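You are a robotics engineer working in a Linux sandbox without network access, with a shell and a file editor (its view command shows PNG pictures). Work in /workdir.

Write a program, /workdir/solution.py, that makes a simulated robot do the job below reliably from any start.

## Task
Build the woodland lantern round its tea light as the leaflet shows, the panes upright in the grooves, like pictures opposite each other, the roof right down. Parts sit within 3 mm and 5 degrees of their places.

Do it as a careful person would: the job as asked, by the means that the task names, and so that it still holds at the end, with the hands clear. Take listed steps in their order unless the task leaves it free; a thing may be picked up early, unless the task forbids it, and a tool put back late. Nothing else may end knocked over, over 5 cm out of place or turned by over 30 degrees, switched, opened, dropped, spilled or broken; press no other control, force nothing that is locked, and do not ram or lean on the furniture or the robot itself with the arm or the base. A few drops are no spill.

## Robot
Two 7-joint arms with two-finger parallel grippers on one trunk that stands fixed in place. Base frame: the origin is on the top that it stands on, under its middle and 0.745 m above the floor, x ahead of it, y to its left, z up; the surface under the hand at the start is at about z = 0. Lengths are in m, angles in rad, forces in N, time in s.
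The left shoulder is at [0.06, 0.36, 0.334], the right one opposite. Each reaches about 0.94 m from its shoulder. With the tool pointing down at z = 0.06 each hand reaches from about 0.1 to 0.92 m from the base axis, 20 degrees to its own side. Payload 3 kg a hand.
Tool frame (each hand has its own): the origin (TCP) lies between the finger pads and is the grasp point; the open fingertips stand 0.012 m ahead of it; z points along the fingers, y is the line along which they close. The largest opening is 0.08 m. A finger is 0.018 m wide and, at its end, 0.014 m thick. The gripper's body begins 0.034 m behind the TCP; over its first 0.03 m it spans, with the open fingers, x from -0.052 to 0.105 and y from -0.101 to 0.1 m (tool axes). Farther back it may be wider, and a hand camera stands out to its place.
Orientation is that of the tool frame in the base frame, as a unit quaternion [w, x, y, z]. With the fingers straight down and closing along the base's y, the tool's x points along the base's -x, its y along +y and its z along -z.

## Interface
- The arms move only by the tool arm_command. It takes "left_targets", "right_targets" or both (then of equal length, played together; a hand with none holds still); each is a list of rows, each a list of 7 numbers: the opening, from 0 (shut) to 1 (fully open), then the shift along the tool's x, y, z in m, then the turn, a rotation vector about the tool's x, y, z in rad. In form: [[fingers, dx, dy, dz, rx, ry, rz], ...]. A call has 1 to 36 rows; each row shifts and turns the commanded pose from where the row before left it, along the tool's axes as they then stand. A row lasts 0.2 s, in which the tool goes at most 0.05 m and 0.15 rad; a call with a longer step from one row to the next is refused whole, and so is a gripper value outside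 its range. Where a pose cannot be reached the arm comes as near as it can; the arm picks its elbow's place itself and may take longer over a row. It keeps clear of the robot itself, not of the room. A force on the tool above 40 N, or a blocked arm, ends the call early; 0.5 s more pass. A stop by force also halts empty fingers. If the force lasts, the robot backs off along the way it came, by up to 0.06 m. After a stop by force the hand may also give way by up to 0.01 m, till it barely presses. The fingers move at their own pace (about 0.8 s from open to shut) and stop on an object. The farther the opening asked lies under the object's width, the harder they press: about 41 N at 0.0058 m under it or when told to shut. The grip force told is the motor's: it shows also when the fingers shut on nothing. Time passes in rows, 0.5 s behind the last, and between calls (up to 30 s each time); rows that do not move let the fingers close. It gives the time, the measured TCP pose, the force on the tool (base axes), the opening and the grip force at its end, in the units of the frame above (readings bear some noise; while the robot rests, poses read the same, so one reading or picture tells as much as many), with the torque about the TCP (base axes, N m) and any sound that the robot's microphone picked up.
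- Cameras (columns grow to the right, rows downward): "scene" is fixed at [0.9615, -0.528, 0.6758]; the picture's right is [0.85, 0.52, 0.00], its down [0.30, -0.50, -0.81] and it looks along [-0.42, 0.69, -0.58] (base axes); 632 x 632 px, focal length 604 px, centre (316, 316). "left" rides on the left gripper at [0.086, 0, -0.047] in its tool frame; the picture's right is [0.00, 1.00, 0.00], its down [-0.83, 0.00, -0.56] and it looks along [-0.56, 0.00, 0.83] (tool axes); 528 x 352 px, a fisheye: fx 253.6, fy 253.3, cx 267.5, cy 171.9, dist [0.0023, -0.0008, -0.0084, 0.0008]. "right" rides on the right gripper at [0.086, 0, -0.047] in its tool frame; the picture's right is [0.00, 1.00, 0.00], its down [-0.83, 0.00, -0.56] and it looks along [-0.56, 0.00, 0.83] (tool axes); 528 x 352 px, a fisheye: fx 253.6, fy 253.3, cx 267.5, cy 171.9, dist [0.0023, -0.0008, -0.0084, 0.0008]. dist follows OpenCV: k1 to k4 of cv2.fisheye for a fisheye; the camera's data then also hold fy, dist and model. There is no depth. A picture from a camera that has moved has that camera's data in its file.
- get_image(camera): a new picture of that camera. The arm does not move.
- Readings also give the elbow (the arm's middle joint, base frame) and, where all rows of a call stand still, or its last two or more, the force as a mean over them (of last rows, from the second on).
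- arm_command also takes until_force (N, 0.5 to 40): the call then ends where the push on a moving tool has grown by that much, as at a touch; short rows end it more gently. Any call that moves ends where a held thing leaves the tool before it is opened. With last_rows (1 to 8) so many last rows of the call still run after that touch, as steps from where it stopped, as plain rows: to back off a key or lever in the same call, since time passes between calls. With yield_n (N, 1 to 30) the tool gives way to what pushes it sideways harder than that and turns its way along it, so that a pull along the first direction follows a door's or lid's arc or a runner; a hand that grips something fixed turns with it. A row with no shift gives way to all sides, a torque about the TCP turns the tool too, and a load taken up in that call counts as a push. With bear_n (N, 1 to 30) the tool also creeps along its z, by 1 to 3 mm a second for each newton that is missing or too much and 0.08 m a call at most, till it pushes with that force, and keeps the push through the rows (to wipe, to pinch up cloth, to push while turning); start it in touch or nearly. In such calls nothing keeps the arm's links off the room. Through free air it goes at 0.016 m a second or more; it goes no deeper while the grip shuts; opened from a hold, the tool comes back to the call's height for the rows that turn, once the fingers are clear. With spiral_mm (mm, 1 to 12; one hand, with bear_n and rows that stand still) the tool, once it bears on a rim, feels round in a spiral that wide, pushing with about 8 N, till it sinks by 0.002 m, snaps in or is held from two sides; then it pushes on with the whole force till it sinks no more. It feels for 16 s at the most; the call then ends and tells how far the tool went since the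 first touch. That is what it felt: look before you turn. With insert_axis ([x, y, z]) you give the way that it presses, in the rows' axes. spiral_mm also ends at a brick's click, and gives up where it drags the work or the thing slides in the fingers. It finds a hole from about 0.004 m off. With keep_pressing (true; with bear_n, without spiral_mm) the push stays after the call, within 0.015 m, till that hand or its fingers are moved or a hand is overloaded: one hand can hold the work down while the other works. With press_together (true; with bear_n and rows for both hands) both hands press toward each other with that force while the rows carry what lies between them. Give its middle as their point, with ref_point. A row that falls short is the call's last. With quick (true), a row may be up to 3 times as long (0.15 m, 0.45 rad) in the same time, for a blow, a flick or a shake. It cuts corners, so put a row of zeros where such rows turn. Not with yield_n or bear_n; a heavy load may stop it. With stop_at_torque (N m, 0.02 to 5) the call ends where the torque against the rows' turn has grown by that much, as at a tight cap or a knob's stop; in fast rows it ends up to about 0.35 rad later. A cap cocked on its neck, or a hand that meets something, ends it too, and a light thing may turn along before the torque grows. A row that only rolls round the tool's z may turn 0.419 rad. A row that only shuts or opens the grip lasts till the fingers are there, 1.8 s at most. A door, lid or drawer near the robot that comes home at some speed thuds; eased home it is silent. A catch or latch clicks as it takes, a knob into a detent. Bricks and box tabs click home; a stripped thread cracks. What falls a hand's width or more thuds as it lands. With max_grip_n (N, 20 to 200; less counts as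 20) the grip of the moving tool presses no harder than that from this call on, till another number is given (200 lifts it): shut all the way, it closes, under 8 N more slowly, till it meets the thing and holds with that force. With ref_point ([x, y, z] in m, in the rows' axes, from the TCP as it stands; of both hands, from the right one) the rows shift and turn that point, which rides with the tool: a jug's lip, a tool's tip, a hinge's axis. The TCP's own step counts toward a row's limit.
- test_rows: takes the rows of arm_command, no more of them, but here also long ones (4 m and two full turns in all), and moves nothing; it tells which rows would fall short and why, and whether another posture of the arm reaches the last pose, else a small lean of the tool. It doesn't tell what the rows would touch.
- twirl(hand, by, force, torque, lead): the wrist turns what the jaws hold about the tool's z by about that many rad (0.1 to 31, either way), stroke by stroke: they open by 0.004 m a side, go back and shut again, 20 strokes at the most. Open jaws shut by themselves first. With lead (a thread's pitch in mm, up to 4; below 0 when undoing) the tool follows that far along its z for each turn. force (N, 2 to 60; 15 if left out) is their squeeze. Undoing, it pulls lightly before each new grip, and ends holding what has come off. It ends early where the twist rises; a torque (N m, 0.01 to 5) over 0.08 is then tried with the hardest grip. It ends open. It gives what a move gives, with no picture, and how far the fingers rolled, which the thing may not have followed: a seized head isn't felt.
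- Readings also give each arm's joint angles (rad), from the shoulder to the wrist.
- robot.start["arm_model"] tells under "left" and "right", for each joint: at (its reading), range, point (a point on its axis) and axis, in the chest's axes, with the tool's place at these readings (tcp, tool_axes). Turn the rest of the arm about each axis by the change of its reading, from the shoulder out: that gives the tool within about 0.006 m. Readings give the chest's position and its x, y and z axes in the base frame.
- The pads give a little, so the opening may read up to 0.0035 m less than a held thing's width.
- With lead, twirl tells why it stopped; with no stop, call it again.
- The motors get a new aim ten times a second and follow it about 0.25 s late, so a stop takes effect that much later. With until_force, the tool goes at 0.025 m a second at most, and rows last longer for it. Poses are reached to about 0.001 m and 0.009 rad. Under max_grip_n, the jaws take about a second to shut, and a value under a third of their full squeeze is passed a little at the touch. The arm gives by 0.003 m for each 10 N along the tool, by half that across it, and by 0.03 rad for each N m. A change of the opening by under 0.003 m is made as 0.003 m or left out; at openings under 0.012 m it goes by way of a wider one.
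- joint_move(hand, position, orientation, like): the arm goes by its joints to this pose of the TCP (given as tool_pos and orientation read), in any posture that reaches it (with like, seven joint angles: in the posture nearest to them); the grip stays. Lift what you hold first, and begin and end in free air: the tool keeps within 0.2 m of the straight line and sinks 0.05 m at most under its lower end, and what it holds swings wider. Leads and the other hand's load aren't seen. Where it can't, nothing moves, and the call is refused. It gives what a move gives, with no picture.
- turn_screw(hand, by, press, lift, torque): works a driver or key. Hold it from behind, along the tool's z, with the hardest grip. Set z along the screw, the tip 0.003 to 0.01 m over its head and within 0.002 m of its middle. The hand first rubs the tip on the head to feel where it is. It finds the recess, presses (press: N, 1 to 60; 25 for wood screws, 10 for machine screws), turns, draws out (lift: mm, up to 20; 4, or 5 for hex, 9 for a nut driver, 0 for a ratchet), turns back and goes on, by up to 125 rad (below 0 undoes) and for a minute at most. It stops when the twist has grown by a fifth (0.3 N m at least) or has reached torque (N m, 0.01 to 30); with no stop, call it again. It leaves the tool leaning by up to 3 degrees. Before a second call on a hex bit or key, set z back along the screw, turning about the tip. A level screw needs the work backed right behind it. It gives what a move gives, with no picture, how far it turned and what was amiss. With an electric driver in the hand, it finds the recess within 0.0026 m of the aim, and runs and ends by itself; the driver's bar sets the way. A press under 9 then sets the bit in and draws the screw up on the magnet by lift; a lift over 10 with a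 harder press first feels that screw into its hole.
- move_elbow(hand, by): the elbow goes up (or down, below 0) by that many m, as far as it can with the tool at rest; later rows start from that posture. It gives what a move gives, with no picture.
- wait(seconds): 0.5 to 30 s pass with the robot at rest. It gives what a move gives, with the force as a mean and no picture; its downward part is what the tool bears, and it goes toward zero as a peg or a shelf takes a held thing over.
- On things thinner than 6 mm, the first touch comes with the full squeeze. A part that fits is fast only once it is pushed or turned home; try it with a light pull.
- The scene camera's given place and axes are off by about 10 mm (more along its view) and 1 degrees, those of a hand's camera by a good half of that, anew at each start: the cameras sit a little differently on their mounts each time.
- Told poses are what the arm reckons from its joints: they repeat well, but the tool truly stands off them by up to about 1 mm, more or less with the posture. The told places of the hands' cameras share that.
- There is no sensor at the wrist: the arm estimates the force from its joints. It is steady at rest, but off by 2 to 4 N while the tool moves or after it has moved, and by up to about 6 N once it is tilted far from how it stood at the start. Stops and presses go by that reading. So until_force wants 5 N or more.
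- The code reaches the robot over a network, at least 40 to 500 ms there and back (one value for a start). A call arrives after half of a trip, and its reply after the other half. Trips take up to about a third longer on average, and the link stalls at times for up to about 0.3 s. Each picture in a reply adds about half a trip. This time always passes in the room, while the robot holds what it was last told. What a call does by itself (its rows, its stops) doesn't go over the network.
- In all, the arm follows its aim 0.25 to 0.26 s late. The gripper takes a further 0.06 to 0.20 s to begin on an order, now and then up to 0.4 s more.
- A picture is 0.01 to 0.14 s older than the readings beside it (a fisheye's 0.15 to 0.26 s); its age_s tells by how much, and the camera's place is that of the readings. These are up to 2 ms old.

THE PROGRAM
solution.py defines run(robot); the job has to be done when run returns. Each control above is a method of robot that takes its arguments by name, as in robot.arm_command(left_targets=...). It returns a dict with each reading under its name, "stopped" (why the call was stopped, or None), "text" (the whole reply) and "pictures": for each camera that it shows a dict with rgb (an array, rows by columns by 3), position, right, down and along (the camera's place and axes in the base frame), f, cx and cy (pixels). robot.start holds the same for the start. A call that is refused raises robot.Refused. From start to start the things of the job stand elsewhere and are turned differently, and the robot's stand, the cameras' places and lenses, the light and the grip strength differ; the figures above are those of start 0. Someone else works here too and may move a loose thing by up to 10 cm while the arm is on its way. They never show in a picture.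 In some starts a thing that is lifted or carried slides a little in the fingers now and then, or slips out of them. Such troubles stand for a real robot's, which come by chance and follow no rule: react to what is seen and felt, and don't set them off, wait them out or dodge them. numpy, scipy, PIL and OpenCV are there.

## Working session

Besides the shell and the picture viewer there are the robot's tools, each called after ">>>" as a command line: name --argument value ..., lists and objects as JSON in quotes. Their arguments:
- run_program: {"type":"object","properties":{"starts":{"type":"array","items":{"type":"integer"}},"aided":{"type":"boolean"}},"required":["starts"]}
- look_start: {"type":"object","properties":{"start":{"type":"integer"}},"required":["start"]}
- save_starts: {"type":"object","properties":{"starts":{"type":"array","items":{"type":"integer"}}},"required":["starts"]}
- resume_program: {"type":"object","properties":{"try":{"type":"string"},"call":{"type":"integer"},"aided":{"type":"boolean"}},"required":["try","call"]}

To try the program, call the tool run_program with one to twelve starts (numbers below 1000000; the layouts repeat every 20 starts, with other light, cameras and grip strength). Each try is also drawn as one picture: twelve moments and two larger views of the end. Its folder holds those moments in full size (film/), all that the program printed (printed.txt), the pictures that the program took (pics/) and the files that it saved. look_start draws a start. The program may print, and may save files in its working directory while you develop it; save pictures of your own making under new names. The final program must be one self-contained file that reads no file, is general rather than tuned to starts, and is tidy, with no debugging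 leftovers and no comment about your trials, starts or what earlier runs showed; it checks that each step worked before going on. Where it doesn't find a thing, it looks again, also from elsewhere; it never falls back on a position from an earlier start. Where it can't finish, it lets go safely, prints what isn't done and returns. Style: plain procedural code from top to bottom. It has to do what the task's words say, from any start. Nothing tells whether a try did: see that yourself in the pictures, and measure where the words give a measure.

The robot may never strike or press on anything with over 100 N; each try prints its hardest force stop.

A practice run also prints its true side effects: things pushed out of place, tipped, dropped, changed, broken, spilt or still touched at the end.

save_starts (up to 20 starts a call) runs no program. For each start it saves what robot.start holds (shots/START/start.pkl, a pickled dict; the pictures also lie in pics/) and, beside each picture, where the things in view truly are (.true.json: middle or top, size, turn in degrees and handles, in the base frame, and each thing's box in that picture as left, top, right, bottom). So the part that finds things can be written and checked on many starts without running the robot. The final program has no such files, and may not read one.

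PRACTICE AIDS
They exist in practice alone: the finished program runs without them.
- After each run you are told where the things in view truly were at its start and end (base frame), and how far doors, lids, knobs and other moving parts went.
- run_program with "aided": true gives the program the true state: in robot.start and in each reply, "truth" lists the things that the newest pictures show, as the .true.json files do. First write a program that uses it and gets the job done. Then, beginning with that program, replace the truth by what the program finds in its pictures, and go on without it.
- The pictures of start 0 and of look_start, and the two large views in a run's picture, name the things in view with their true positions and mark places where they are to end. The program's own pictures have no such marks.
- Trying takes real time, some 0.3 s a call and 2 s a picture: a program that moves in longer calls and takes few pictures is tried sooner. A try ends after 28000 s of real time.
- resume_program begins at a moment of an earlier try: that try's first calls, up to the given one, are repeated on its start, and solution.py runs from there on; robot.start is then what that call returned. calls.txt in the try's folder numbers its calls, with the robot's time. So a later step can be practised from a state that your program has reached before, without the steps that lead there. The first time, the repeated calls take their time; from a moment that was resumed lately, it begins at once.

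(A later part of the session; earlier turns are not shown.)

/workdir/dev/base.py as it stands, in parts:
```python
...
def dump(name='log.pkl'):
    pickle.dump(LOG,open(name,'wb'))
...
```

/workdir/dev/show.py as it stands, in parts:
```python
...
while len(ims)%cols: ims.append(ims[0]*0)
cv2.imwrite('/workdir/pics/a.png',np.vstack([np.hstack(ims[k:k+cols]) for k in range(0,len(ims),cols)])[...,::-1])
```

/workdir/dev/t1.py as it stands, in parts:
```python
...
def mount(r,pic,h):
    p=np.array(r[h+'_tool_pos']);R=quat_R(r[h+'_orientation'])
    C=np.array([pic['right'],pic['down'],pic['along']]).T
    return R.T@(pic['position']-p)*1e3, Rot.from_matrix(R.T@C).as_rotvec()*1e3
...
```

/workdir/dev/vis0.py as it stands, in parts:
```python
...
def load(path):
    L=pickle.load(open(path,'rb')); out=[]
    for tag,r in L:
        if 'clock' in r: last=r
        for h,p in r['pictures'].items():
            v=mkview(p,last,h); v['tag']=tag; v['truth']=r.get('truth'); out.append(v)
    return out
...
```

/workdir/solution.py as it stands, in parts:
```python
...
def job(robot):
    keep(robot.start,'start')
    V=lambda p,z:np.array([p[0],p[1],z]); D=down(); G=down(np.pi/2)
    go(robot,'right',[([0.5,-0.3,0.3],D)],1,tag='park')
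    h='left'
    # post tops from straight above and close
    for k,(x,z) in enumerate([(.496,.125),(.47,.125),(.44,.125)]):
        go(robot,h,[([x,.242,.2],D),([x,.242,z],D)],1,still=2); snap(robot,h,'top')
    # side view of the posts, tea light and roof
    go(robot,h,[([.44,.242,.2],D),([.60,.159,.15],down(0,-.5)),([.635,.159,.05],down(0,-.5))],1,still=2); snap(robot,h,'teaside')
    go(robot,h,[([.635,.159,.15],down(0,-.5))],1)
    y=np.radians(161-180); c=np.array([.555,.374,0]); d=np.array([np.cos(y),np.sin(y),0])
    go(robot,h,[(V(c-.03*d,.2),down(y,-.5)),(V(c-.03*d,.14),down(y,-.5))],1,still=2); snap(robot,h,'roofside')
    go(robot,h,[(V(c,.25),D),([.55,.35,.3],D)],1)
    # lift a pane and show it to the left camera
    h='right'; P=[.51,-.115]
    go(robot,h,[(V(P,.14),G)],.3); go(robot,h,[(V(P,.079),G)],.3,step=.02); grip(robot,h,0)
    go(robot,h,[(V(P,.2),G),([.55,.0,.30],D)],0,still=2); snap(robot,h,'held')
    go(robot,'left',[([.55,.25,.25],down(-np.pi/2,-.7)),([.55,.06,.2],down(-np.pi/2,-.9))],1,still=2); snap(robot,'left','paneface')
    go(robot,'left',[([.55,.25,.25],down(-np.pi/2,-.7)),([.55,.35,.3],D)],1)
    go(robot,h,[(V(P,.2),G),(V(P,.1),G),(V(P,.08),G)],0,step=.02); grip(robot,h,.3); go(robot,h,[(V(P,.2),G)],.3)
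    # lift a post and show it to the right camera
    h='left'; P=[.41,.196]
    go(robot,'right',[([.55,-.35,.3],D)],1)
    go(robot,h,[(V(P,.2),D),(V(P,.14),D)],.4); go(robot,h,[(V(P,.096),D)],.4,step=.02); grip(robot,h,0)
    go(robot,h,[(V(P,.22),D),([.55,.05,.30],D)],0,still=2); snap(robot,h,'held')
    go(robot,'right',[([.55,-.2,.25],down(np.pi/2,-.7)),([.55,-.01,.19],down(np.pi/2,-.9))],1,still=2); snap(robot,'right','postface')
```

```bash
cd /workdir; cat > dev/z.py <<'E'
import sys; sys.path.insert(0,'dev')
from vis0 import *
for run in ('004_start0','007_start2'):
  V=load(f'runs/{run}/log.pkl')
  for v in V[:26]:
    if v['h']=='scene': continue
    p=v['tR'].T@(v['p']-v['tp']); R=v['tR'].T@v['R']
    print(v['h'][0],v['tag'],v['tp'],Rot.from_matrix(v['tR']@np.diag([-1,1,-1])).as_euler('ZYX'),'|',(p*1e3).round(1),(Rot.from_matrix(R).as_rotvec()*1e3).round(0))
L=pickle.load(open('runs/004_start0/log.pkl','rb'))
for t,r in L[1:4]:
    print(r['text'][:1500]); print({k:v for k,v in list(r['pictures'].values())[0].items() if k!='rgb'} if r['pictures'] else '')
E
python3 dev/z.py
```

```text
r start [ 0.537 -0.186  0.345] [0. 0. 0.] | [ 84.8   0.4 -48. ] [-465. -467. 1520.]
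l start [0.489 0.254 0.261] [-0.002  0.     0.   ] | [ 86.    0.7 -47.1] [-467. -468. 1520.]
l cal0 [0.51  0.049 0.129] [-0.     0.002 -0.002] | [ 85.9   0.6 -47.1] [-465. -468. 1520.]
l cal1 [0.504 0.036 0.129] [-0.801 -0.002  0.005] | [ 86.5   0.3 -47. ] [-466. -470. 1518.]
l cal2 [0.49  0.03  0.129] [-1.565 -0.003 -0.   ] | [ 86.6  -0.2 -47.2] [-468. -469. 1520.]
l cal3 [0.49  0.01  0.179] [-1.574 -0.003  0.   ] | [ 86.6  -0.4 -46.9] [-468. -470. 1519.]
l cal4 [0.505 0.063 0.148] [ 0.707 -0.004 -0.001] | [ 85.4   0.8 -47.1] [-465. -467. 1522.]
l cal5 [0.48 0.05 0.15] [-0.006  0.305 -0.001] | [ 85.7   0.7 -47.1] [-466. -467. 1521.]
l cal6 [0.54  0.05  0.149] [ 0.006 -0.297 -0.001] | [ 86.1   1.  -47.3] [-466. -467. 1522.]
l cal7 [0.51  0.08  0.148] [-0.001 -0.004 -0.299] | [ 85.7   0.7 -47.5] [-466. -465. 1521.]
l cal8 [0.51  0.02  0.149] [0.002 0.002 0.303] | [ 85.8   1.  -47. ] [-466. -470. 1522.]
l cal9 [0.52  0.05  0.089] [-0.002 -0.    -0.002] | [ 85.8   0.4 -46.8] [-467. -468. 1521.]
l cal10 [0.49  0.049 0.199] [-0.004 -0.002 -0.002] | [ 85.6   0.9 -47.3] [-467. -466. 1520.]
r cal0 [0.509 0.05  0.129] [0. 0. 0.] | [ 84.8   0.  -48. ] [-465. -468. 1520.]
r cal1 [0.504 0.064 0.13 ] [ 0.804  0.001 -0.002] | [ 84.9  -0.5 -47.6] [-467. -468. 1520.]
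r cal2 [0.49  0.07  0.129] [ 1.568 -0.004 -0.001] | [ 85.6  -0.6 -47.9] [-467. -466. 1523.]
r cal3 [0.49  0.09  0.179] [1.565 0.    0.006] | [ 85.7  -1.1 -47.8] [-469. -465. 1521.]
r cal4 [0.506 0.037 0.149] [-0.696 -0.008  0.001] | [ 84.4   0.8 -47.9] [-463. -469. 1522.]
r cal5 [0.48  0.05  0.149] [0.    0.301 0.002] | [ 85.2   0.2 -48.2] [-464. -467. 1521.]
r cal6 [0.54  0.051 0.148] [-0.004 -0.299  0.001] | [ 84.8   0.3 -47.7] [-467. -467. 1520.]
r cal7 [0.51  0.079 0.149] [ 0.007 -0.005 -0.295] | [ 85.    0.1 -47.9] [-466. -468. 1521.]
r cal8 [0.511 0.02  0.15 ] [0.    0.    0.301] | [ 84.8  -0.3 -47.3] [-465. -469. 1522.]
r cal9 [0.519 0.05  0.088] [-0.004 -0.    -0.006] | [ 84.8  -0.1 -47.7] [-468. -468. 1520.]
r cal10 [0.49  0.05  0.199] [0.006 0.006 0.002] | [ 85.    0.1 -47.9] [-466. -468. 1521.]
r start [ 0.578 -0.183  0.352] [ 0.    -0.002  0.   ] | [ 86.8  -0.4 -48. ] [-469. -466. 1519.]
l start [0.598 0.327 0.354] [ 0.    -0.002  0.   ] | [ 85.9  -0.7 -47.2] [-468. -466. 1520.]
l tea_over [0.696 0.191 0.141] [0.    0.    0.002] | [ 86.   -1.2 -47. ] [-467. -468. 1521.]
l tea_at [0.696 0.191 0.031] [0. 0. 0.] | [ 86.3  -0.9 -46.8] [-469. -469. 1520.]
l tea_lift [0.695 0.191 0.06 ] [0. 0. 0.] | [ 85.6  -0.7 -46.9] [-469. -468. 1520.]
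l tea_high [0.54  0.051 0.081] [ 0.    -0.002  0.   ] | [ 86.4  -1.5 -46.8] [-467. -466. 1520.]
l tea_pre [0.539 0.049 0.056] [-0.002 -0.    -0.002] | [ 85.6  -0.9 -46.7] [-470. -466. 1519.]
l tea_in [0.54  0.05  0.043] [-0.002 -0.002 -0.002] | [ 85.5  -1.1 -47.3] [-469. -465. 1520.]
l tea_up [0.54  0.05  0.149] [-0.002  0.004  0.002] | [ 85.9  -1.  -46.7] [-470. -467. 1518.]
l post_over [0.46  0.196 0.139] [0.    0.002 0.002] | [ 85.7  -1.  -47. ] [-468. -466. 1520.]
l post_at [0.46  0.196 0.095] [0.    0.004 0.002] | [ 85.6  -0.7 -47. ] [-469. -467. 1520.]
l post_lift [0.46  0.196 0.125] [0.    0.004 0.004] | [ 85.8  -1.  -46.8] [-468. -468. 1519.]
l post_high [0.58  0.01  0.213] [0.    0.004 0.004] | [ 85.9  -0.9 -47.2] [-468. -469. 1519.]
l post_pre [0.58  0.009 0.119] [-0.002  0.002  0.002] | [ 85.8  -0.5 -46.8] [-468. -465. 1519.]
l post_in [0.58  0.01  0.101] [0.    0.006 0.004] | [ 85.8  -0.6 -46.9] [-469. -469. 1520.]
l post_up [0.579 0.01  0.147] [-0.002 -0.004 -0.004] | [ 85.6  -1.  -46.8] [-470. -466. 1519.]
l post_over [0.459 0.242 0.137] [ 0.    -0.006 -0.004] | [ 85.5  -1.  -47.2] [-469. -465. 1521.]
l post_at [0.46  0.241 0.092] [-0.002 -0.004 -0.002] | [ 85.8  -1.1 -47.1] [-469. -467. 1519.]
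l post_lift [0.459 0.242 0.123] [-0.002 -0.004 -0.002] | [ 85.6  -1.1 -46.8] [-469. -467. 1519.]
l post_high [0.5   0.01  0.212] [-0.002 -0.004 -0.002] | [ 85.4  -1.  -47. ] [-469. -467. 1518.]
l post_pre [0.501 0.01  0.119] [-0.002 -0.004 -0.002] | [ 85.7  -1.2 -46.8] [-469. -467. 1519.]
l post_in [0.5   0.009 0.099] [-0.002 -0.006 -0.002] | [ 85.7  -0.8 -47. ] [-467. -466. 1519.]
l post_up [0.5   0.01  0.149] [0.    0.002 0.   ] | [ 85.8  -1.1 -47. ] [-469. -467. 1520.]
l post_over [0.458 0.288 0.14 ] [ 0.     0.    -0.002] | [ 85.6  -1.2 -46.8] [-470. -465. 1521.]
l post_at [0.459 0.288 0.096] [0.    0.002 0.002] | [ 86.1  -0.8 -46.7] [-468. -467. 1520.]
clock: 1.2
left_tool_pos: [0.4891, 0.2539, 0.2611]
left_orientation: [0.0, 0.001, 1.0, 0.0]
left_ft_force: [1.1, 0.1, 0.8]
left_ft_torque: [-0.01, 0.07, 0.04]
left_opening: 0.08
left_grasp_force: 0.1
left_joint angles: [0.012, -0.227, 0.23, 2.515, 0.068, 0.848, 0.19]
left_elbow: [0.067, 0.3411, 0.66]
right_tool_pos: [0.5, -0.3001, 0.35]
right_orientation: [0.001, 0.0, 1.0, 0.002]
right_ft_force: [-0.8, 1.8, 0.8]
right_ft_torque: [-0.35, -0.02, 0.05]
right_opening: 0.08
right_grasp_force: 0.1
right_joint angles: [0.159, -0.326, -0.024, 2.374, -0.005, 1.093, 0.138]
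right_elbow: [0.0369, -0.3658, 0.6602]
right joints allow a turn about the tool's z of: [2.094, -4.538]
chest position: [0.0, 0.0001, 0.334]
chest axes: [[1.0, -0.0001, 0.0], [0.0001, 1.0, 0.0], [0.0, 0.0, 1.0]]

clock: 3.0
left_tool_pos: [0.5296, 0.0902, 0.1292]
left_orientation: [0.0, 0.001, 1.0, 0.001]
left_ft_force: [2.1, -0.9, 2.9]
left_ft_torque: [0.12, 0.28, 0.01]
left_opening: 0.08
left_grasp_force: 0.1
left_joint angles: [0.185, 0.321, 0.328, 2.25, -0.185, 0.595, 0.649]
left_elbow: [0.226, 0.3021, 0.6089]
right_tool_pos: [0.4999, -0.2998, 0.3501]
right_orientation: [0.0, 0.0, 1.0, 0.0]
right_ft_force: [-1.2, 1.1, 0.9]
right_ft_torque: [-0.26, -0.09, 0.04]
right_opening: 0.08
right_grasp_force: 0.1
right_joint angles: [0.159, -0.326, -0.021, 2.372, -0.009, 1.094, 0.141]
right_elbow: [0.0381, -0.3651, 0.66]
left joints allow a turn about the tool's z of: [4.887, -1.571]
chest position: [0.0, 0.0001, 0.334]
chest axes: [[1.0, -0.0001, 0.0001], [0.0001, 1.0, 0.0], [-0.0001, 0.0, 1.0]]

clock: 4.2
left_tool_pos: [0.5298, 0.0906, 0.129]
left_orientation: [0.0, 0.001, 1.0, 0.0]
left_ft_force: [1.1, 0.7, 2.7]
left_mean force: [1.05, 0.67, 2.73]
left_ft_torque: [-0.03, 0.21, 0.03]
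left_opening: 0.08
left_grasp_force: 0.0
left_joint angles: [0.183, 0.321, 0.328, 2.251, -0.183, 0.592, 0.648]
left_elbow: [0.226, 0.3021, 0.6089]
right_tool_pos: [0.5, -0.2997, 0.35]
right_orientation: [0.0, 0.0, 1.0, 0.0]
right_ft_force: [-1.2, 1.3, 0.8]
right_mean force: [-1.21, 1.35, 0.73]
right_ft_torque: [-0.26, -0.07, 0.04]
right_opening: 0.08
right_grasp_force: 0.0
right_joint angles: [0.159, -0.325, -0.021, 2.372, -0.007, 1.094, 0.141]
right_elbow: [0.0381, -0.3651, 0.66]
left joints allow a turn about the tool's z of: [4.887, -1.571]
chest position: [0.0, 0.0001, 0.334]
chest axes: [[1.0, 0.0, 0.0], [0.0, 1.0, 0.0], [0.0, 0.0, 1.0]]
```

```bash
cd /workdir; cat > dev/p1.py <<'E'
"""Builds the woodland lantern: tea light, four posts, four panes, roof.

Every part has a small solid model.  Its edges are fitted to the pictures of the
hand cameras, which are first calibrated on the lantern's foot.  One hand sets a
part in while the other hand watches from the side.

Poses are 4 x 4 matrices in the base frame.  A part's origin is the middle of
its underside, with z up; a pane's x runs along its width.
"""
from types import SimpleNamespace as Record

import cv2
import numpy as np
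from numpy.linalg import inv, norm
from scipy.spatial import ConvexHull
from scipy.spatial.transform import Rotation

BOARD = 0.009           # height of the kit board
QUARTER = np.pi / 2
LIGHT, BROWN, TAN, RED, GREEN, WHITE, YELLOW = range(7)


# ---------------------------------------------------------------- poses

def shift(x=0.0, y=0.0, z=0.0):
    T = np.eye(4)
    T[:3, 3] = x, y, z
    return T


def turn(x=0.0, y=0.0, z=0.0):
    T = np.eye(4)
    T[:3, :3] = Rotation.from_rotvec([x, y, z]).as_matrix()
    return T


def step(six):
    return shift(*six[:3]) @ turn(*six[3:])


def offset(A, B):
    """The shift and rotation vector that lead from pose A to pose B, in A's axes."""
    D = inv(A) @ B
    return np.r_[D[:3, 3], Rotation.from_matrix(D[:3, :3]).as_rotvec()]


def apply(T, points):
    return np.asarray(points) @ T[:3, :3].T + T[:3, 3]


def unit(v):
    return v / (norm(v, axis=-1, keepdims=True) + 1e-12)


def heading(T):
    return np.arctan2(T[1, 0], T[0, 0])


def world(frame):
    """A frame's pose T is told in the frame that it is on, if any."""
    return frame.T if frame.on is None else world(frame.on) @ frame.T


# ---------------------------------------------------------------- models of the parts

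def rings(levels, sides=4):
    """Corners of an upright solid, from its half width at several heights."""
    angles = (np.arange(sides) + 0.5) * 2 * np.pi / sides
    wide = 1 / np.cos(np.pi / sides)
    return [(r * wide * np.cos(a), r * wide * np.sin(a), z) for r, z in levels for a in angles]


def box(xs, ys, zs):
    return [(x, y, z) for x in xs for y in ys for z in zs]


def planes(corners):
    return np.unique(ConvexHull(corners).equations.round(7), axis=0)


def outline(corners, colour):
    """Edges of a convex solid: each shows where its first face is seen and its second is not."""
    corners = np.array(corners)
    hull = ConvexHull(corners)
    edges = []
    for face, triangle, neighbours in zip(hull.equations, hull.simplices, hull.neighbors):
        for k, other in enumerate(hull.equations[neighbours]):
            a, b = corners[np.delete(triangle, k)]
            if np.cross(face[:3], other[:3]) @ (b - a) < 0:
                a, b = b, a
            if face[:3] @ other[:3] < 0.9999 and norm(b - a) > 0.0025:
                edges.append((a, b, face, other, colour))
    return edges


def marks(line, normal, colour, places=(np.eye(4),)):
    """Edges along a line on a face, with the colour on its left."""
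    edges = []
    for T in places:
        points, n = apply(T, line), T[:3, :3] @ normal
        edges += [(a, b, np.r_[n, -n @ a], np.zeros(4), colour) for a, b in zip(points, points[1:])]
    return edges


def shape(solids, edges, core, spacing):
    """A model: convex solids, sample points on its edges, and a few points in its main colour."""
    samples = []
    for a, b, front, back, colour in edges:
        count = max(1, round(norm(b - a) / spacing))
        samples += [(a + (b - a) * (k + 0.5) / count, unit(b - a), front, back, colour) for k in range(count)]
    points, tangents, front, back, colours = map(np.array, zip(*samples))
    return Record(solids=[planes(s) for s in solids], corners=np.concatenate(solids), points=points,
                  tangents=tangents, front=front, back=back, colours=colours, core=core)


SIDES = [turn(z=k * QUARTER) for k in range(4)]


def foot_shape():
    block = rings([(0.058, 0), (0.058, 0.019), (0.057, 0.020)])
    socket = rings([(0.0088, 0.0195)])[::-1]
    sockets = marks(socket + socket[:1], (0, 0, 1), LIGHT, [T @ shift(0.04, 0.04) for T in SIDES])
    return shape([block], outline(block, BROWN) + sockets, (BROWN, rings([(0.028, 0.02)], 8)), 0.004)


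def tea_light_shape():
    body = rings([(0.017, 0), (0.0185, 0.002), (0.0185, 0.019)], 24)
    flame = rings([(0.002, 0.019), (0.004, 0.026), (0.0005, 0.037)], 6)
    rim = rings([(0.018, 0.019)], 24)
    edges = marks(rim + rim[:1], (0, 0, 1), WHITE) + outline(flame, YELLOW)
    return shape([body, flame], edges, (WHITE, rings([(0.012, 0.019)], 8)), 0.003)


def post_shape():
    bar = rings([(0.008, 0), (0.008, 0.0975), (0.0075, 0.1)])
    grooves = (marks([(0.008, 0.0018, 0.097), (0.008, 0.0018, 0)], (1, 0, 0), LIGHT, SIDES)
               + marks([(0.008, -0.0018, 0), (0.008, -0.0018, 0.097)], (1, 0, 0), LIGHT, SIDES))
    notch = [(0.0075, -0.0027, 0.1), (0.0035, -0.0027, 0.1), (0.0035, 0.0027, 0.1), (0.0075, 0.0027, 0.1)]
    edges = outline(bar, TAN) + grooves + marks(notch, (0, 0, 1), LIGHT, SIDES)
    return shape([bar], edges, (TAN, box((-0.005, 0.005), (-0.005, 0.005), (0.06, 0.095))), 0.003)


def pane_shape(colour):
    plate = box((-0.036, 0.036), (-0.0015, 0.0015), (0.002, 0.082)) + box((-0.0347, 0.0347), (-0.0015, 0.0015), (0,))
    return shape([plate], outline(plate, colour), (colour, [(0, 0, 0.079), (0, 0, 0.074)]), 0.003)


def roof_shape():
    cap = rings([(0.058, 0), (0.058, 0.012), (0.008, 0.036)])
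    knob = rings([(0.009, 0.042), (0.0105, 0.044), (0.0105, 0.052), (0.009, 0.054)], 12)
    return shape([cap, knob], outline(cap, BROWN) + outline(knob, LIGHT), (BROWN, rings([(0.04, 0.02)], 8)), 0.004)


SHAPES = {"foot": foot_shape(), "tea light": tea_light_shape(), "post": post_shape(),
          "fir pane": pane_shape(GREEN), "toadstool pane": pane_shape(RED), "roof": roof_shape()}


def gripper_solids(opening):
    """The hand's body and fingers in the tool frame, for what they hide."""
    solids = [box((-0.032, 0.032), (-0.101, 0.101), (-0.1, -0.034))]
    for side in (-1, 1):
        inner = side * opening / 2
        solids.append(box((-0.009, 0.009), (inner, inner + side * 0.014), (-0.008, 0.012)))
        solids.append(box((-0.011, 0.011), (inner + side * 0.004, inner + side * 0.028), (-0.034, -0.008)))
    return [planes(s) for s in solids]


# ---------------------------------------------------------------- pictures

def ramp(value, low, high):
    return np.clip((value - low) / (high - low), 0, 1)


def colour_maps(image):
    """How much each pixel looks like each colour of the kit, from 0 to 1."""
    r, g, b = np.log(image + 8).transpose(2, 0, 1)
    warm, sunny = r - g, g - b
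    wood = ramp(warm, 0.0, 0.2) * ramp(warm, 0.95, 0.7)
    return np.array([ramp(r, 3.2, 5.6) * 2,
                     wood * ramp(g, 5.2, 4.95),
                     wood * ramp(sunny, 0.0, 0.2),
                     ramp(warm, 0.55, 1.0),
                     ramp(warm, -0.2, -0.5) * ramp(sunny, 0.05, 0.3),
                     ramp(np.minimum(r, b), 5.1, 5.35),
                     ramp(sunny, 0.4, 0.8) * ramp(warm, -0.1, 0.1)], np.float32)


def make_view(picture, tool, mount, gain, hands):
    image = cv2.GaussianBlur(picture["rgb"].astype(np.float32) * np.float32(gain), (0, 0), 0.6)
    maps = colour_maps(image)
    rows, columns = image.shape[:2]
    lit = cv2.blur(image.max(axis=2), (9, 9)) > 1
    return Record(T=tool, told=tool, on=None, mount=mount, image=image, maps=maps, hands=hands, lit=lit,
                  focal=np.array([picture["f"], picture["fy"]]), dist=picture["dist"],
                  centre=np.array([picture["cx"], picture["cy"]]), size=np.array([columns, rows]))


def camera(view):
    return view.T @ view.mount.T


def pixels(view, points):
    """Where points given in the camera's frame show in its fisheye picture."""
    radius = np.hypot(points[..., 0], points[..., 1]) + 1e-12
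    angle = np.arctan2(radius, points[..., 2])
    bent = angle * np.polyval([*view.dist[::-1], 1], np.minimum(angle, 1.3) ** 2)
    return points[..., :2] * (bent / radius)[..., None] * view.focal + view.centre


def in_picture(view, uv):
    return ((uv > 3) & (uv < view.size - 4)).all(axis=-1) & (norm(uv - view.centre, axis=-1) < 260)


def map_values(view, colours, uv):
    u, v = np.moveaxis(np.clip(np.rint(uv), 0, view.size - 1).astype(int), -1, 0)
    return view.maps[colours, v, u]


def showing(model, eyes):
    """Which edge samples are on the outline or on a face well seen, from eyes in the model's frame."""
    eyes = np.c_[eyes, np.ones(len(eyes))]
    front, back = eyes @ model.front.T, eyes @ model.back.T
    least = np.where(model.back.any(axis=1), 0, 0.3 * norm(eyes[:, :3, None] - model.points.T, axis=1))
    return (front > least) & (back <= 0)


def hidden(points, eye, solid, margin):
    """Which points lie in or behind a convex solid, grown by margin."""
    start = solid[:, :3] @ eye + solid[:, 3] - margin
    slope = (points - eye) @ solid[:, :3].T
    slope[slope == 0] = 1e-12
    crossing = -start / slope
    enter = np.where(slope < 0, crossing, 0).max(axis=1)
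    leave = np.where(slope > 0, crossing, 1).min(axis=1)
    return np.maximum(enter, 0) < np.minimum(leave, 1)


def visible_edges(view, part, parts):
    """The part's edge samples that the view should show: points, tangents and colours."""
    model, T, lens = SHAPES[part.name], world(part), camera(view)
    keep = showing(model, apply(inv(T), [lens[:3, 3]]))[0]
    points = apply(T, model.points)
    keep &= in_picture(view, pixels(view, apply(inv(lens), points)))
    blockers = [(world(other), SHAPES[other.name].solids, 0.0015) for other in parts if other is not part]
    for place, solids, margin in blockers + [(T, model.solids, -0.0008)] + view.hands:
        back = inv(place)
        for solid in solids:
            keep[keep] = ~hidden(apply(back, points[keep]), apply(back, lens[:3, 3]), solid, margin)
    return points[keep], model.tangents[keep] @ T[:3, :3].T, model.colours[keep]


def nearest_edges(view, uv, normals, colours, reach):
    """Along each normal, how far off the best edge of that colour lies, and how clear it is."""
    steps = np.arange(-reach - 2, reach + 2.1, 0.5)
    line = uv[:, None] + normals[:, None] * steps[:, None]
    across = normals[:, None, ::-1] * (-1, 1)
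    profile = sum(cv2.remap(view.image, np.float32(line + k * across), None, cv2.INTER_CUBIC,
                            borderMode=cv2.BORDER_REPLICATE) for k in (-1, 0, 1)) / 3
    likeness = colour_maps(np.maximum(profile, 0))[colours, np.arange(len(uv))]
    contrast = np.clip(likeness[:, :-8] - likeness[:, 8:], 0, 1)
    slope = norm(profile[:, 2:] - profile[:, :-2], axis=2)
    before, here, after = slope[:, 2:-4], slope[:, 3:-3], slope[:, 4:-2]
    clear = np.where((here >= before) & (here > after), contrast * here / (here + 10), 0)
    best = np.arange(len(uv)), (clear * np.exp(-0.5 * (steps[4:-4] / reach) ** 2)).argmax(axis=1)
    bend = np.minimum(before - 2 * here + after, -1e-6)[best]
    return steps[4:-4][best[1]] + 0.25 * np.clip((before - after)[best] / bend, -1, 1), clear[best]


def edge_misses(view, part, parts, reach):
    """For the part's visible edge samples: place, miss in pixels, its gradient, and clearness."""
    points, tangents, colours = visible_edges(view, part, parts)
    if not len(points):
        return points, np.zeros(0), points, np.zeros(0)
    back = inv(camera(view))
    uv = pixels(view, apply(back, points))
    motion = np.stack([pixels(view, apply(back, points + d)) - uv for d in np.eye(3) * 1e-6], axis=2) / 1e-6
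    normals = unit(np.einsum("nij,nj->ni", motion, tangents))[:, ::-1] * (-1, 1)
    misses, clear = nearest_edges(view, uv, normals, colours, reach)
    return points, misses, np.einsum("ni,nij->nj", normals, motion), clear


def support(views, part, parts):
    """The share of the part's edges that show where they are expected."""
    _, misses, _, clear = map(np.concatenate, zip(*[edge_misses(v, part, parts, 2) for v in views]))
    return ((abs(misses) < 1.2) & (clear > 0.1)).sum() / max(len(misses), 15)


def fit(views, targets, parts, free, reaches=(4, 3, 2, 1.5)):
    """Moves frames till the targets' edges lie on those in the pictures.

    free lists (frame, expected pose, six spreads about it); parts may hide the targets.
    """
    stiffness = np.concatenate([1 / np.maximum(spread, 1e-6) ** 2 for _, _, spread in free])
    for reach in reaches:
        rows = []
        for view in views:
            for part in targets:
                points, misses, gradient, clear = edge_misses(view, part, parts, reach)
                slopes = np.zeros((len(points), len(free), 6))
                for k, (frame, _, _) in enumerate(free):
                    sign = (frame is part or frame is part.on) - (frame is view or frame is view.mount)
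                    if sign:
                        T = camera(view) if frame is view.mount else world(frame)
                        lever = np.cross(points - T[:3, 3], gradient)
                        slopes[:, k] = sign * np.c_[gradient @ T[:3, :3], lever @ T[:3, :3]]
                rows.append((slopes.reshape(-1, stiffness.size), misses, ramp(clear, 0.05, 0.4)))
        slopes, misses, trust = map(np.concatenate, zip(*rows))
        astray = np.concatenate([offset(expected, frame.T) for frame, expected, _ in free])
        change = np.zeros(stiffness.size)
        for scale in np.geomspace(reach, max(0.5, reach / 5), 6):
            weighted = slopes.T * trust / (1 + ((misses - slopes @ change) / scale) ** 2) ** 2
            change = np.linalg.solve(weighted @ slopes + np.diag(stiffness), weighted @ misses - stiffness * astray)
        for (frame, _, _), six in zip(free, change.reshape(-1, 6)):
            frame.T = frame.T @ step(six)


def spread(x, y, z, about_x, about_y, about_z):
    """Six spreads given in mm and mrad."""
    return np.array([x, y, z, about_x, about_y, about_z]) / 1000


def scores(views, model, poses, gap, thinning=2):
    """For many poses at once, the mean contrast in the part's colours across its edges."""
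    total, count = np.zeros(len(poses)), np.zeros(len(poses))
    for view in views:
        for first in range(0, len(poses), 2000):
            local = inv(camera(view)) @ poses[first:first + 2000]
            R, p = local[:, :3, :3], local[:, :3, 3]
            m, n = np.nonzero(showing(model, -np.einsum("mji,mj->mi", R, p))[:, ::thinning])
            n *= thinning
            points = np.einsum("kij,kj->ki", R[m], model.points[n]) + p[m]
            out = unit(np.cross(points, np.einsum("kij,kj->ki", R[m], model.tangents[n])))
            out *= norm(points, axis=1, keepdims=True) * gap / view.focal[0]
            inner, outer = pixels(view, points - out), pixels(view, points + out)
            seen = in_picture(view, inner)
            contrast = map_values(view, model.colours[n], inner) - map_values(view, model.colours[n], outer)
            total += np.bincount(first + m, np.clip(contrast, -0.3, 0.7) * seen, len(poses))
            count += np.bincount(first + m, seen, len(poses))
    return total / np.maximum(count, 0.5 * count.max() + 1)
E
cat > dev/dv.py <<'E'
import sys,pickle,cv2,numpy as np
np.set_printoptions(precision=3,suppress=True,linewidth=200)
exec(open('/workdir/dev/p1.py').read())
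NOM=shift(0.086,0,-0.0472)@turn(-0.467,-0.467,1.520)
def toolof(r,h):
    q=r[h+'_orientation']; T=shift(*r[h+'_tool_pos']); T[:3,:3]=Rotation.from_quat([*q[1:],q[0]]).as_matrix(); return T
def loadviews(run,mounts=None):
    L=pickle.load(open(f'/workdir/runs/{run}/log.pkl','rb')); out=[]
    mounts=mounts or {h:Record(T=NOM.copy(),on=None) for h in('left','right')}; gain={}
    for tag,r in L:
        if 'clock' in r: last=r
        for h,p in r['pictures'].items():
            if h=='scene': continue
            if h not in gain:
                im=p['rgb'].astype(float)[:200]; m=(im[...,2]>im[...,0]*1.03)&(im[...,1]>im[...,0])&(im[...,1]>70); gain[h]=np.array([135,149,158])/np.median(im[m],0)
            v=make_view(p,toolof(last,h),mounts[h],gain[h],[(toolof(last,k),gripper_solids(last[k+'_opening']),0.002) for k in('left','right')])
            v.tag=tag; v.h=h; v.truth=r.get('truth'); v.rgb=p['rgb']; out.append(v)
    return out,mounts
def overlay(v,targets,parts,Z=3,reach=2,pad=12,size=None):
    im=cv2.resize(np.clip(v.image,0,255).astype(np.uint8) if not hasattr(v,'rgb') else v.rgb,None,fx=Z,fy=Z,interpolation=cv2.INTER_CUBIC); U=[]
    for t in targets:
        P,m,g,c=edge_misses(v,t,parts,reach)
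        if not len(P): continue
        uv=pixels(v,apply(inv(camera(v)),P)); U.append(uv)
        for a,mm,cc in zip(uv,m,c):
            cv2.circle(im,tuple(np.round((a+.5)*Z-.5).astype(int)),1,(0,0,255) if cc<.1 else (0,255,0) if abs(mm)<.6 else (255,255,0) if abs(mm)<1.2 else (255,0,255),-1)
    if size:
        U=np.concatenate(U) if U else np.array([[0,0],[528,352]]); lo,hi=U.min(0)-pad,U.max(0)+pad; c=(lo+hi)/2; s=min(size[0]/(hi-lo)[0],size[1]/(hi-lo)[1])/Z
        M=np.array([[s,0,size[0]/2-s*Z*c[0]],[0,s,size[1]/2-s*Z*c[1]]]); im=cv2.warpAffine(im,M,size,flags=cv2.INTER_AREA if s<1 else cv2.INTER_LINEAR)
    return im
def sheet(ims,cols=3,out='/workdir/pics/a.png'):
    ims=list(ims)
    while len(ims)%cols: ims.append(ims[0]*0)
    cv2.imwrite(out,np.vstack([np.hstack(ims[k:k+cols]) for k in range(0,len(ims),cols)])[...,::-1])
def part(name,x,y,z=BOARD,yaw=0): return Record(name=name,T=shift(x,y,z)@turn(z=yaw),on=None)
E
cat > dev/z.py <<'E'
exec(open('dev/dv.py').read())
import time
V,M=loadviews('004_start0'); V=[v for v in V if v.tag.startswith('cal')]
foot=part('foot',.49,.05)
X={'left':[-0.609,-6.395,-7.576,-8.791,-8.097,-3.264],'right':[-2.326,-8.2,-11.929,-0.347,6.947,7.456]}
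for h in M: M[h].T=NOM@step(np.array(X[h])/1e3)
t=time.time()
fit(V,[foot],[foot],[(foot,foot.T,spread(20,20,.3,1,1,50))]+[(M[h],NOM,spread(8,8,8,10,10,10)) for h in M]+[(v,v.told,spread(.6,.6,.6,2,2,2)) for v in V],(5,4,3,2,1.5))
print(time.time()-t,foot.T[:3,3],heading(foot.T))
for h in M: print(h,offset(NOM,M[h].T)*1e3)
for v in V: print(v.h,v.tag,offset(v.told,v.T)*1e3,round(support([v],foot,[foot]),2))
pickle.dump({h:M[h].T for h in M},open('dev/m0.pkl','wb'))
sheet([overlay(v,[foot],[foot],size=(600,500)) for v in V[::4]])
E
python3 dev/z.py
```

```text
0.31287360191345215 [0.49  0.05  0.009] -0.001076760114890706
left [ -0.429  -6.788  -7.589 -12.204  -6.985  -1.202]
right [ -1.497  -7.168 -12.341  -1.872   1.013   6.392]
left cal0 [ 0.469 -0.114 -0.226  0.081  0.657 -0.052] 0.89
left cal1 [-0.274 -0.226  0.179  0.262 -0.446 -0.309] 0.91
left cal2 [-0.059  0.349  0.211 -0.294 -0.075 -0.286] 0.87
left cal3 [ 0.131  0.035  0.277 -0.026  0.26  -0.121] 0.96
left cal4 [ 0.244 -0.161  0.031  0.141  0.239  0.134] 0.87
left cal5 [ 0.059  0.006 -0.01   0.119 -0.262 -0.236] 0.92
left cal6 [-0.509  0.34  -0.743 -0.593 -0.18   0.607] 0.92
left cal7 [ 0.128 -0.232 -0.112  0.523 -0.004  0.069] 0.92
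left cal8 [-0.375 -0.187 -0.255  0.189 -0.627  0.105] 0.86
left cal9 [ 0.089 -0.102  0.471  0.391 -0.272  0.087] 0.79
left cal10 [ 0.151  0.288  0.166 -0.535  0.206  0.117] 0.92
right cal0 [ 0.314  0.109 -0.235 -0.15   0.25  -0.394] 0.94
right cal1 [-0.17  -0.043 -0.068  0.329 -0.203 -0.772] 0.87
right cal2 [-0.027 -0.258  0.276  0.554  0.191 -0.194] 0.89
right cal3 [-0.036 -0.112  0.135  0.253 -0.074 -0.021] 0.99
right cal4 [-0.017 -0.031  0.243 -0.078 -0.349 -0.257] 0.97
right cal5 [ 0.238  0.123  0.335 -0.405  0.239  0.384] 0.98
right cal6 [-0.223  0.323 -0.604 -0.351  0.148  0.246] 0.94
right cal7 [ 0.056 -0.105 -0.231  0.202 -0.136  0.284] 0.93
right cal8 [ 0.365 -0.046 -0.144 -0.128  0.375  0.448] 0.92
right cal9 [-0.392 -0.195  0.407  0.183 -0.189 -0.151] 0.81
right cal10 [-0.035  0.227 -0.148 -0.592 -0.334  0.607] 0.99
```

View /workdir/pics/a.png

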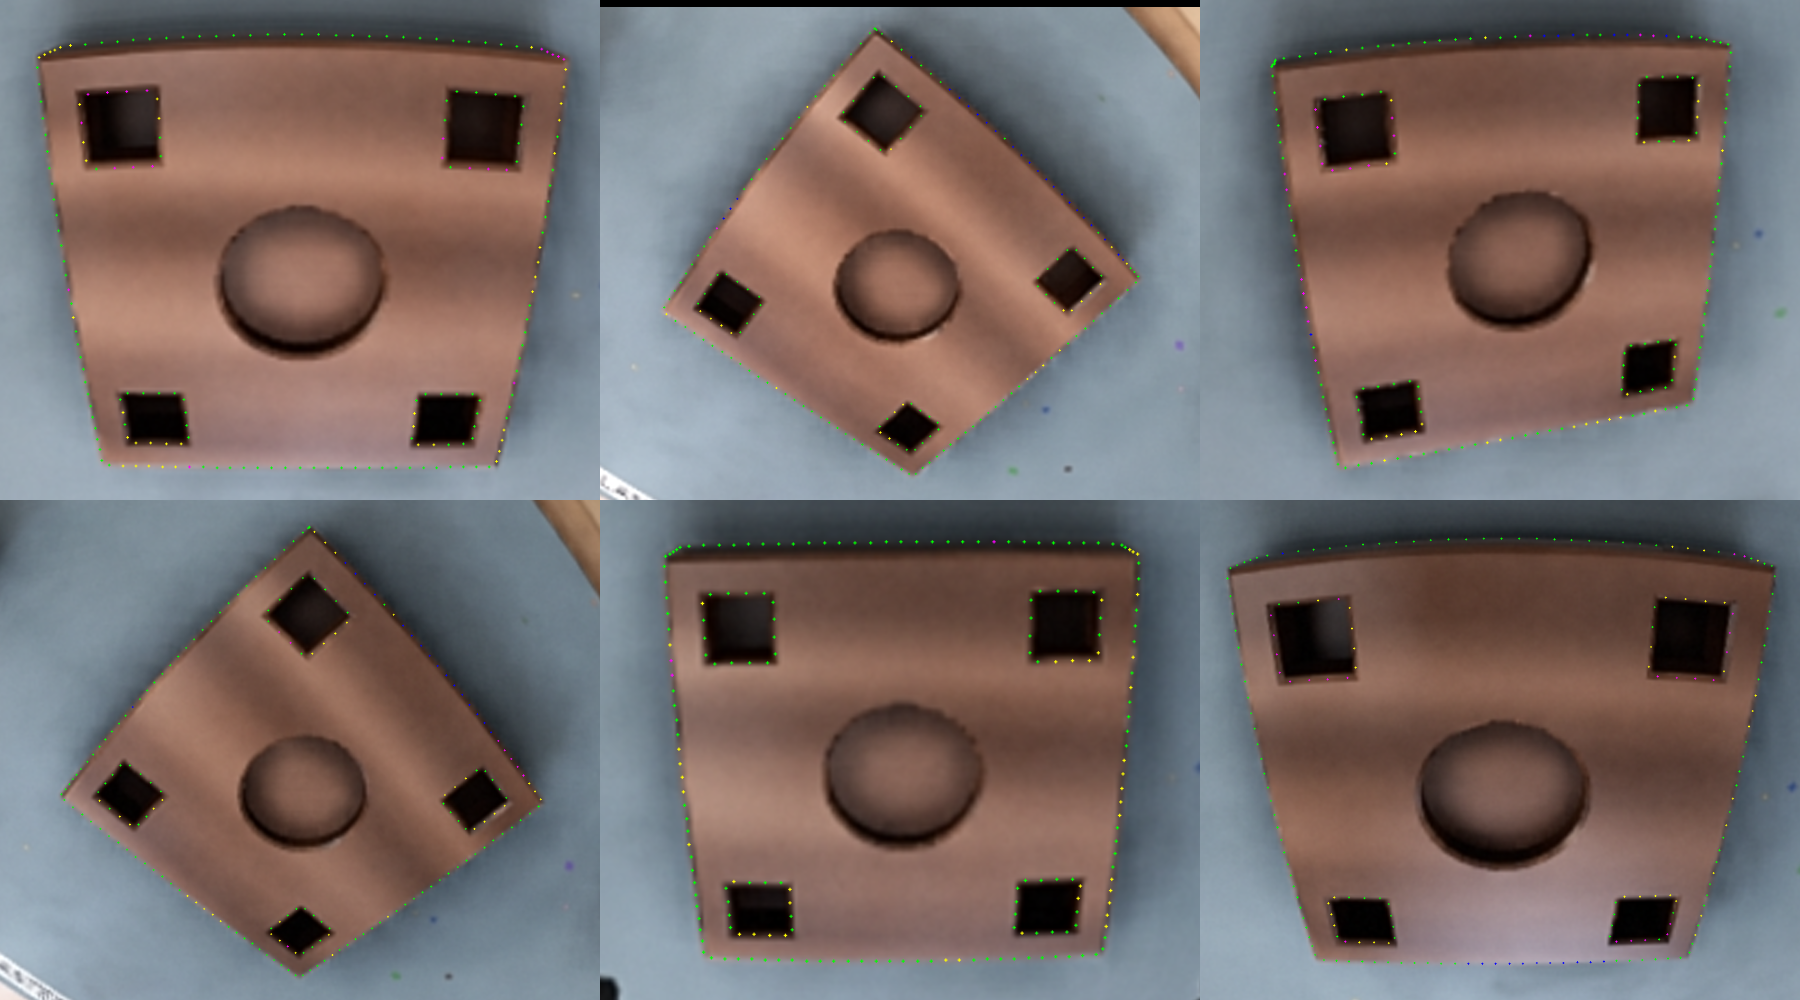

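```bash
cd /workdir; cat > dev/z.py <<'E'
exec(open('dev/dv.py').read())
V,M=loadviews('004_start0'); V=[v for v in V if v.tag.startswith('cal')]
m0=pickle.load(open('dev/m0.pkl','rb'))
def run(hw,z,bev,bz,bb):
    block = rings([(0.058-bb, 0),(0.058,bb+1e-5), (0.058, 0.02-bz), (0.058-bev, 0.020)])
    socket = rings([(hw, z)])[::-1]
    sockets = marks(socket + socket[:1], (0, 0, 1), LIGHT, [T @ shift(0.04, 0.04) for T in SIDES])
    SHAPES['foot']=shape([rings([(.058,0),(.058,.018)])], outline(block, BROWN) + sockets, (BROWN, rings([(0.028, 0.02)], 8)), 0.004)
    foot=part('foot',.49,.05)
    for h in M: M[h].T=m0[h].copy()
    for v in V: v.T=v.told
    fit(V,[foot],[foot],[(foot,foot.T,spread(20,20,.3,1,1,50))]+[(M[h],NOM,spread(8,8,8,10,10,10)) for h in M]+[(v,v.told,spread(.6,.6,.6,2,2,2)) for v in V],(3,2,1.5,1.5))
    P,m,g,c=map(np.concatenate,zip(*[edge_misses(v,foot,[foot],2) for v in V])); mm=m/norm(g,axis=1)*1e3
    L=apply(inv(foot.T),P); s=abs(L[:,:2]).max(1)<.052; ok=c>.1
    print((hw,z,bev,bz,bb),'cost %.4f'%np.mean(np.minimum(m[ok]**2,1)),'sock %.2f top %.2f bot %.2f'%(np.median(mm[s&ok]),np.median(mm[~s&ok&(L[:,2]>.017)]),np.median(mm[~s&ok&(L[:,2]<.002)])),'kin',np.std([offset(v.told,v.T)[:3]*1e3 for v in V]).round(2),*[(offset(NOM,M[h].T)*1e3).round(1) for h in M])
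for hw,z in[(.0088,.0195),(.0085,.0195),(.0085,.019),(.0085,.0185),(.0083,.0185),(.0085,.018),(.0085,.0175)]: run(hw,z,.001,.001,0)
for b in [(.0001,.0001,0),(.0015,.0015,0),(.001,.001,.001)]: run(.0085,.0185,*b)
E
python3 dev/z.py
```

```text
(0.0088, 0.0195, 0.001, 0.001, 0) cost 0.2818 sock 0.11 top -0.04 bot -0.10 kin 0.26 [ -0.4  -6.8  -7.6 -12.3  -7.   -1. ] [ -1.5  -7.2 -12.4  -2.    1.1   6.6]
(0.0085, 0.0195, 0.001, 0.001, 0) cost 0.2816 sock -0.08 top -0.01 bot -0.17 kin 0.22 [-0.6 -5.9 -7.5 -8.2 -6.3 -1.7] [ -1.6  -6.8 -12.3  -0.1   1.9   6. ]
(0.0085, 0.019, 0.001, 0.001, 0) cost 0.2864 sock -0.06 top -0.03 bot -0.17 kin 0.22 [ -0.6  -6.4  -7.5 -10.   -5.8  -1.3] [ -1.6  -6.9 -12.2  -0.6   1.8   5.8]
(0.0085, 0.0185, 0.001, 0.001, 0) cost 0.2992 sock -0.08 top -0.05 bot -0.20 kin 0.21 [ -0.9  -6.9  -7.3 -12.   -4.7  -1.5] [ -1.7  -7.2 -12.2  -1.3   2.3   5.1]
(0.0083, 0.0185, 0.001, 0.001, 0) cost 0.2961 sock -0.22 top -0.06 bot -0.19 kin 0.22 [ -0.8  -7.1  -7.3 -12.5  -4.9  -2. ] [ -1.7  -7.5 -12.2  -2.5   2.9   5.1]
(0.0085, 0.018, 0.001, 0.001, 0) cost 0.3123 sock -0.08 top -0.05 bot -0.20 kin 0.23 [ -0.9  -7.2  -7.3 -13.3  -4.7  -1.6] [ -1.8  -7.5 -12.2  -2.5   2.8   5.3]
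(0.0085, 0.0175, 0.001, 0.001, 0) cost 0.3225 sock -0.06 top -0.05 bot -0.20 kin 0.24 [ -0.9  -7.4  -7.3 -14.2  -4.9  -2. ] [ -1.8  -7.7 -12.3  -3.6   2.9   5.2]
(0.0085, 0.0185, 0.0001, 0.0001, 0) cost 0.3237 sock -0.08 top -0.05 bot -0.23 kin 0.27 [ -0.9  -6.9  -8.  -13.9  -4.9  -1.8] [ -1.7  -7.2 -12.9  -3.2   2.7   5. ]
(0.0085, 0.0185, 0.0015, 0.0015, 0) cost 0.2843 sock -0.05 top -0.04 bot -0.14 kin 0.21 [ -0.6  -6.6  -7.1 -10.1  -5.8  -1.3] [ -1.5  -7.2 -11.8  -1.    1.5   5.5]
(0.0085, 0.0185, 0.001, 0.001, 0.001) cost 0.2975 sock -0.07 top -0.05 bot -0.16 kin 0.21 [ -0.8  -6.9  -7.3 -12.   -5.   -1.4] [ -1.6  -7.1 -12.2  -1.2   2.1   5.1]
```

```bash
cd /workdir; sed -i 's/(0.058, 0.019), (0.057, 0.020)/(0.058, 0.0185), (0.0565, 0.020)/; s/rings(\[(0.0088, 0.0195)\])/rings([(0.0086, 0.0195)])/' dev/p1.py
cat > dev/z.py <<'E'
exec(open('dev/dv.py').read())
V,M=loadviews('004_start0'); V=[v for v in V if v.tag.startswith('cal')]
m0=pickle.load(open('dev/m0.pkl','rb'))
for h in M: M[h].T=m0[h].copy()
foot=part('foot',.49,.05)
fit(V,[foot],[foot],[(foot,foot.T,spread(20,20,.3,1,1,50))]+[(M[h],NOM,spread(8,8,8,10,10,10)) for h in M]+[(v,v.told,spread(.6,.6,.6,2,2,2)) for v in V],(3,2,1.5,1.5))
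pickle.dump({h:M[h].T for h in M},open('dev/m0.pkl','wb'))
W,_=loadviews('008_start0',M); T={}
for v in W: T.setdefault(v.tag,[]).append(v)
tea=part('tea light',.667,.159); roof=part('roof',.555,.374,yaw=np.radians(161)); posts=[part('post',.41,.196+.046*k) for k in range(4)]
parts=[foot,tea,roof]+posts
ims=[]
for p,vs in [(tea,T['teaside']),(roof,T['roofside']),(roof,T['top'][:1]),(posts[1],T['top'][:1]),(posts[1],T['top'][1:2]),(posts[2],T['top'][2:])]:
    T0=p.T.copy(); fit(vs,[p],parts,[(p,p.T,spread(3,3,.1,1,1,20))]); print(p.name,offset(T0,p.T)*1e3,support(vs,p,parts))
    ims.append(overlay(vs[0],[p],parts,Z=6,size=(600,500))); p.T=T0
sheet(ims)
E
python3 dev/z.py
```

```text
tea light [ 0.056  0.034 -0.    -0.005  0.    -0.058] 0.6666666666666666
roof [-0.532  0.32  -0.045  0.016 -0.02  -1.672] 0.6962962962962963
roof [-0.19  -1.423 -0.004  0.076 -0.059 -1.889] 0.6470588235294118
post [ 0.195  0.298  0.005 -0.004 -0.004 -0.316] 0.24509803921568626
post [ 0.036  0.082  0.006 -0.001  0.016 -2.083] 0.4473684210526316
post [ 0.441  0.329  0.023  0.047  0.114 -9.052] 0.743455497382199
```

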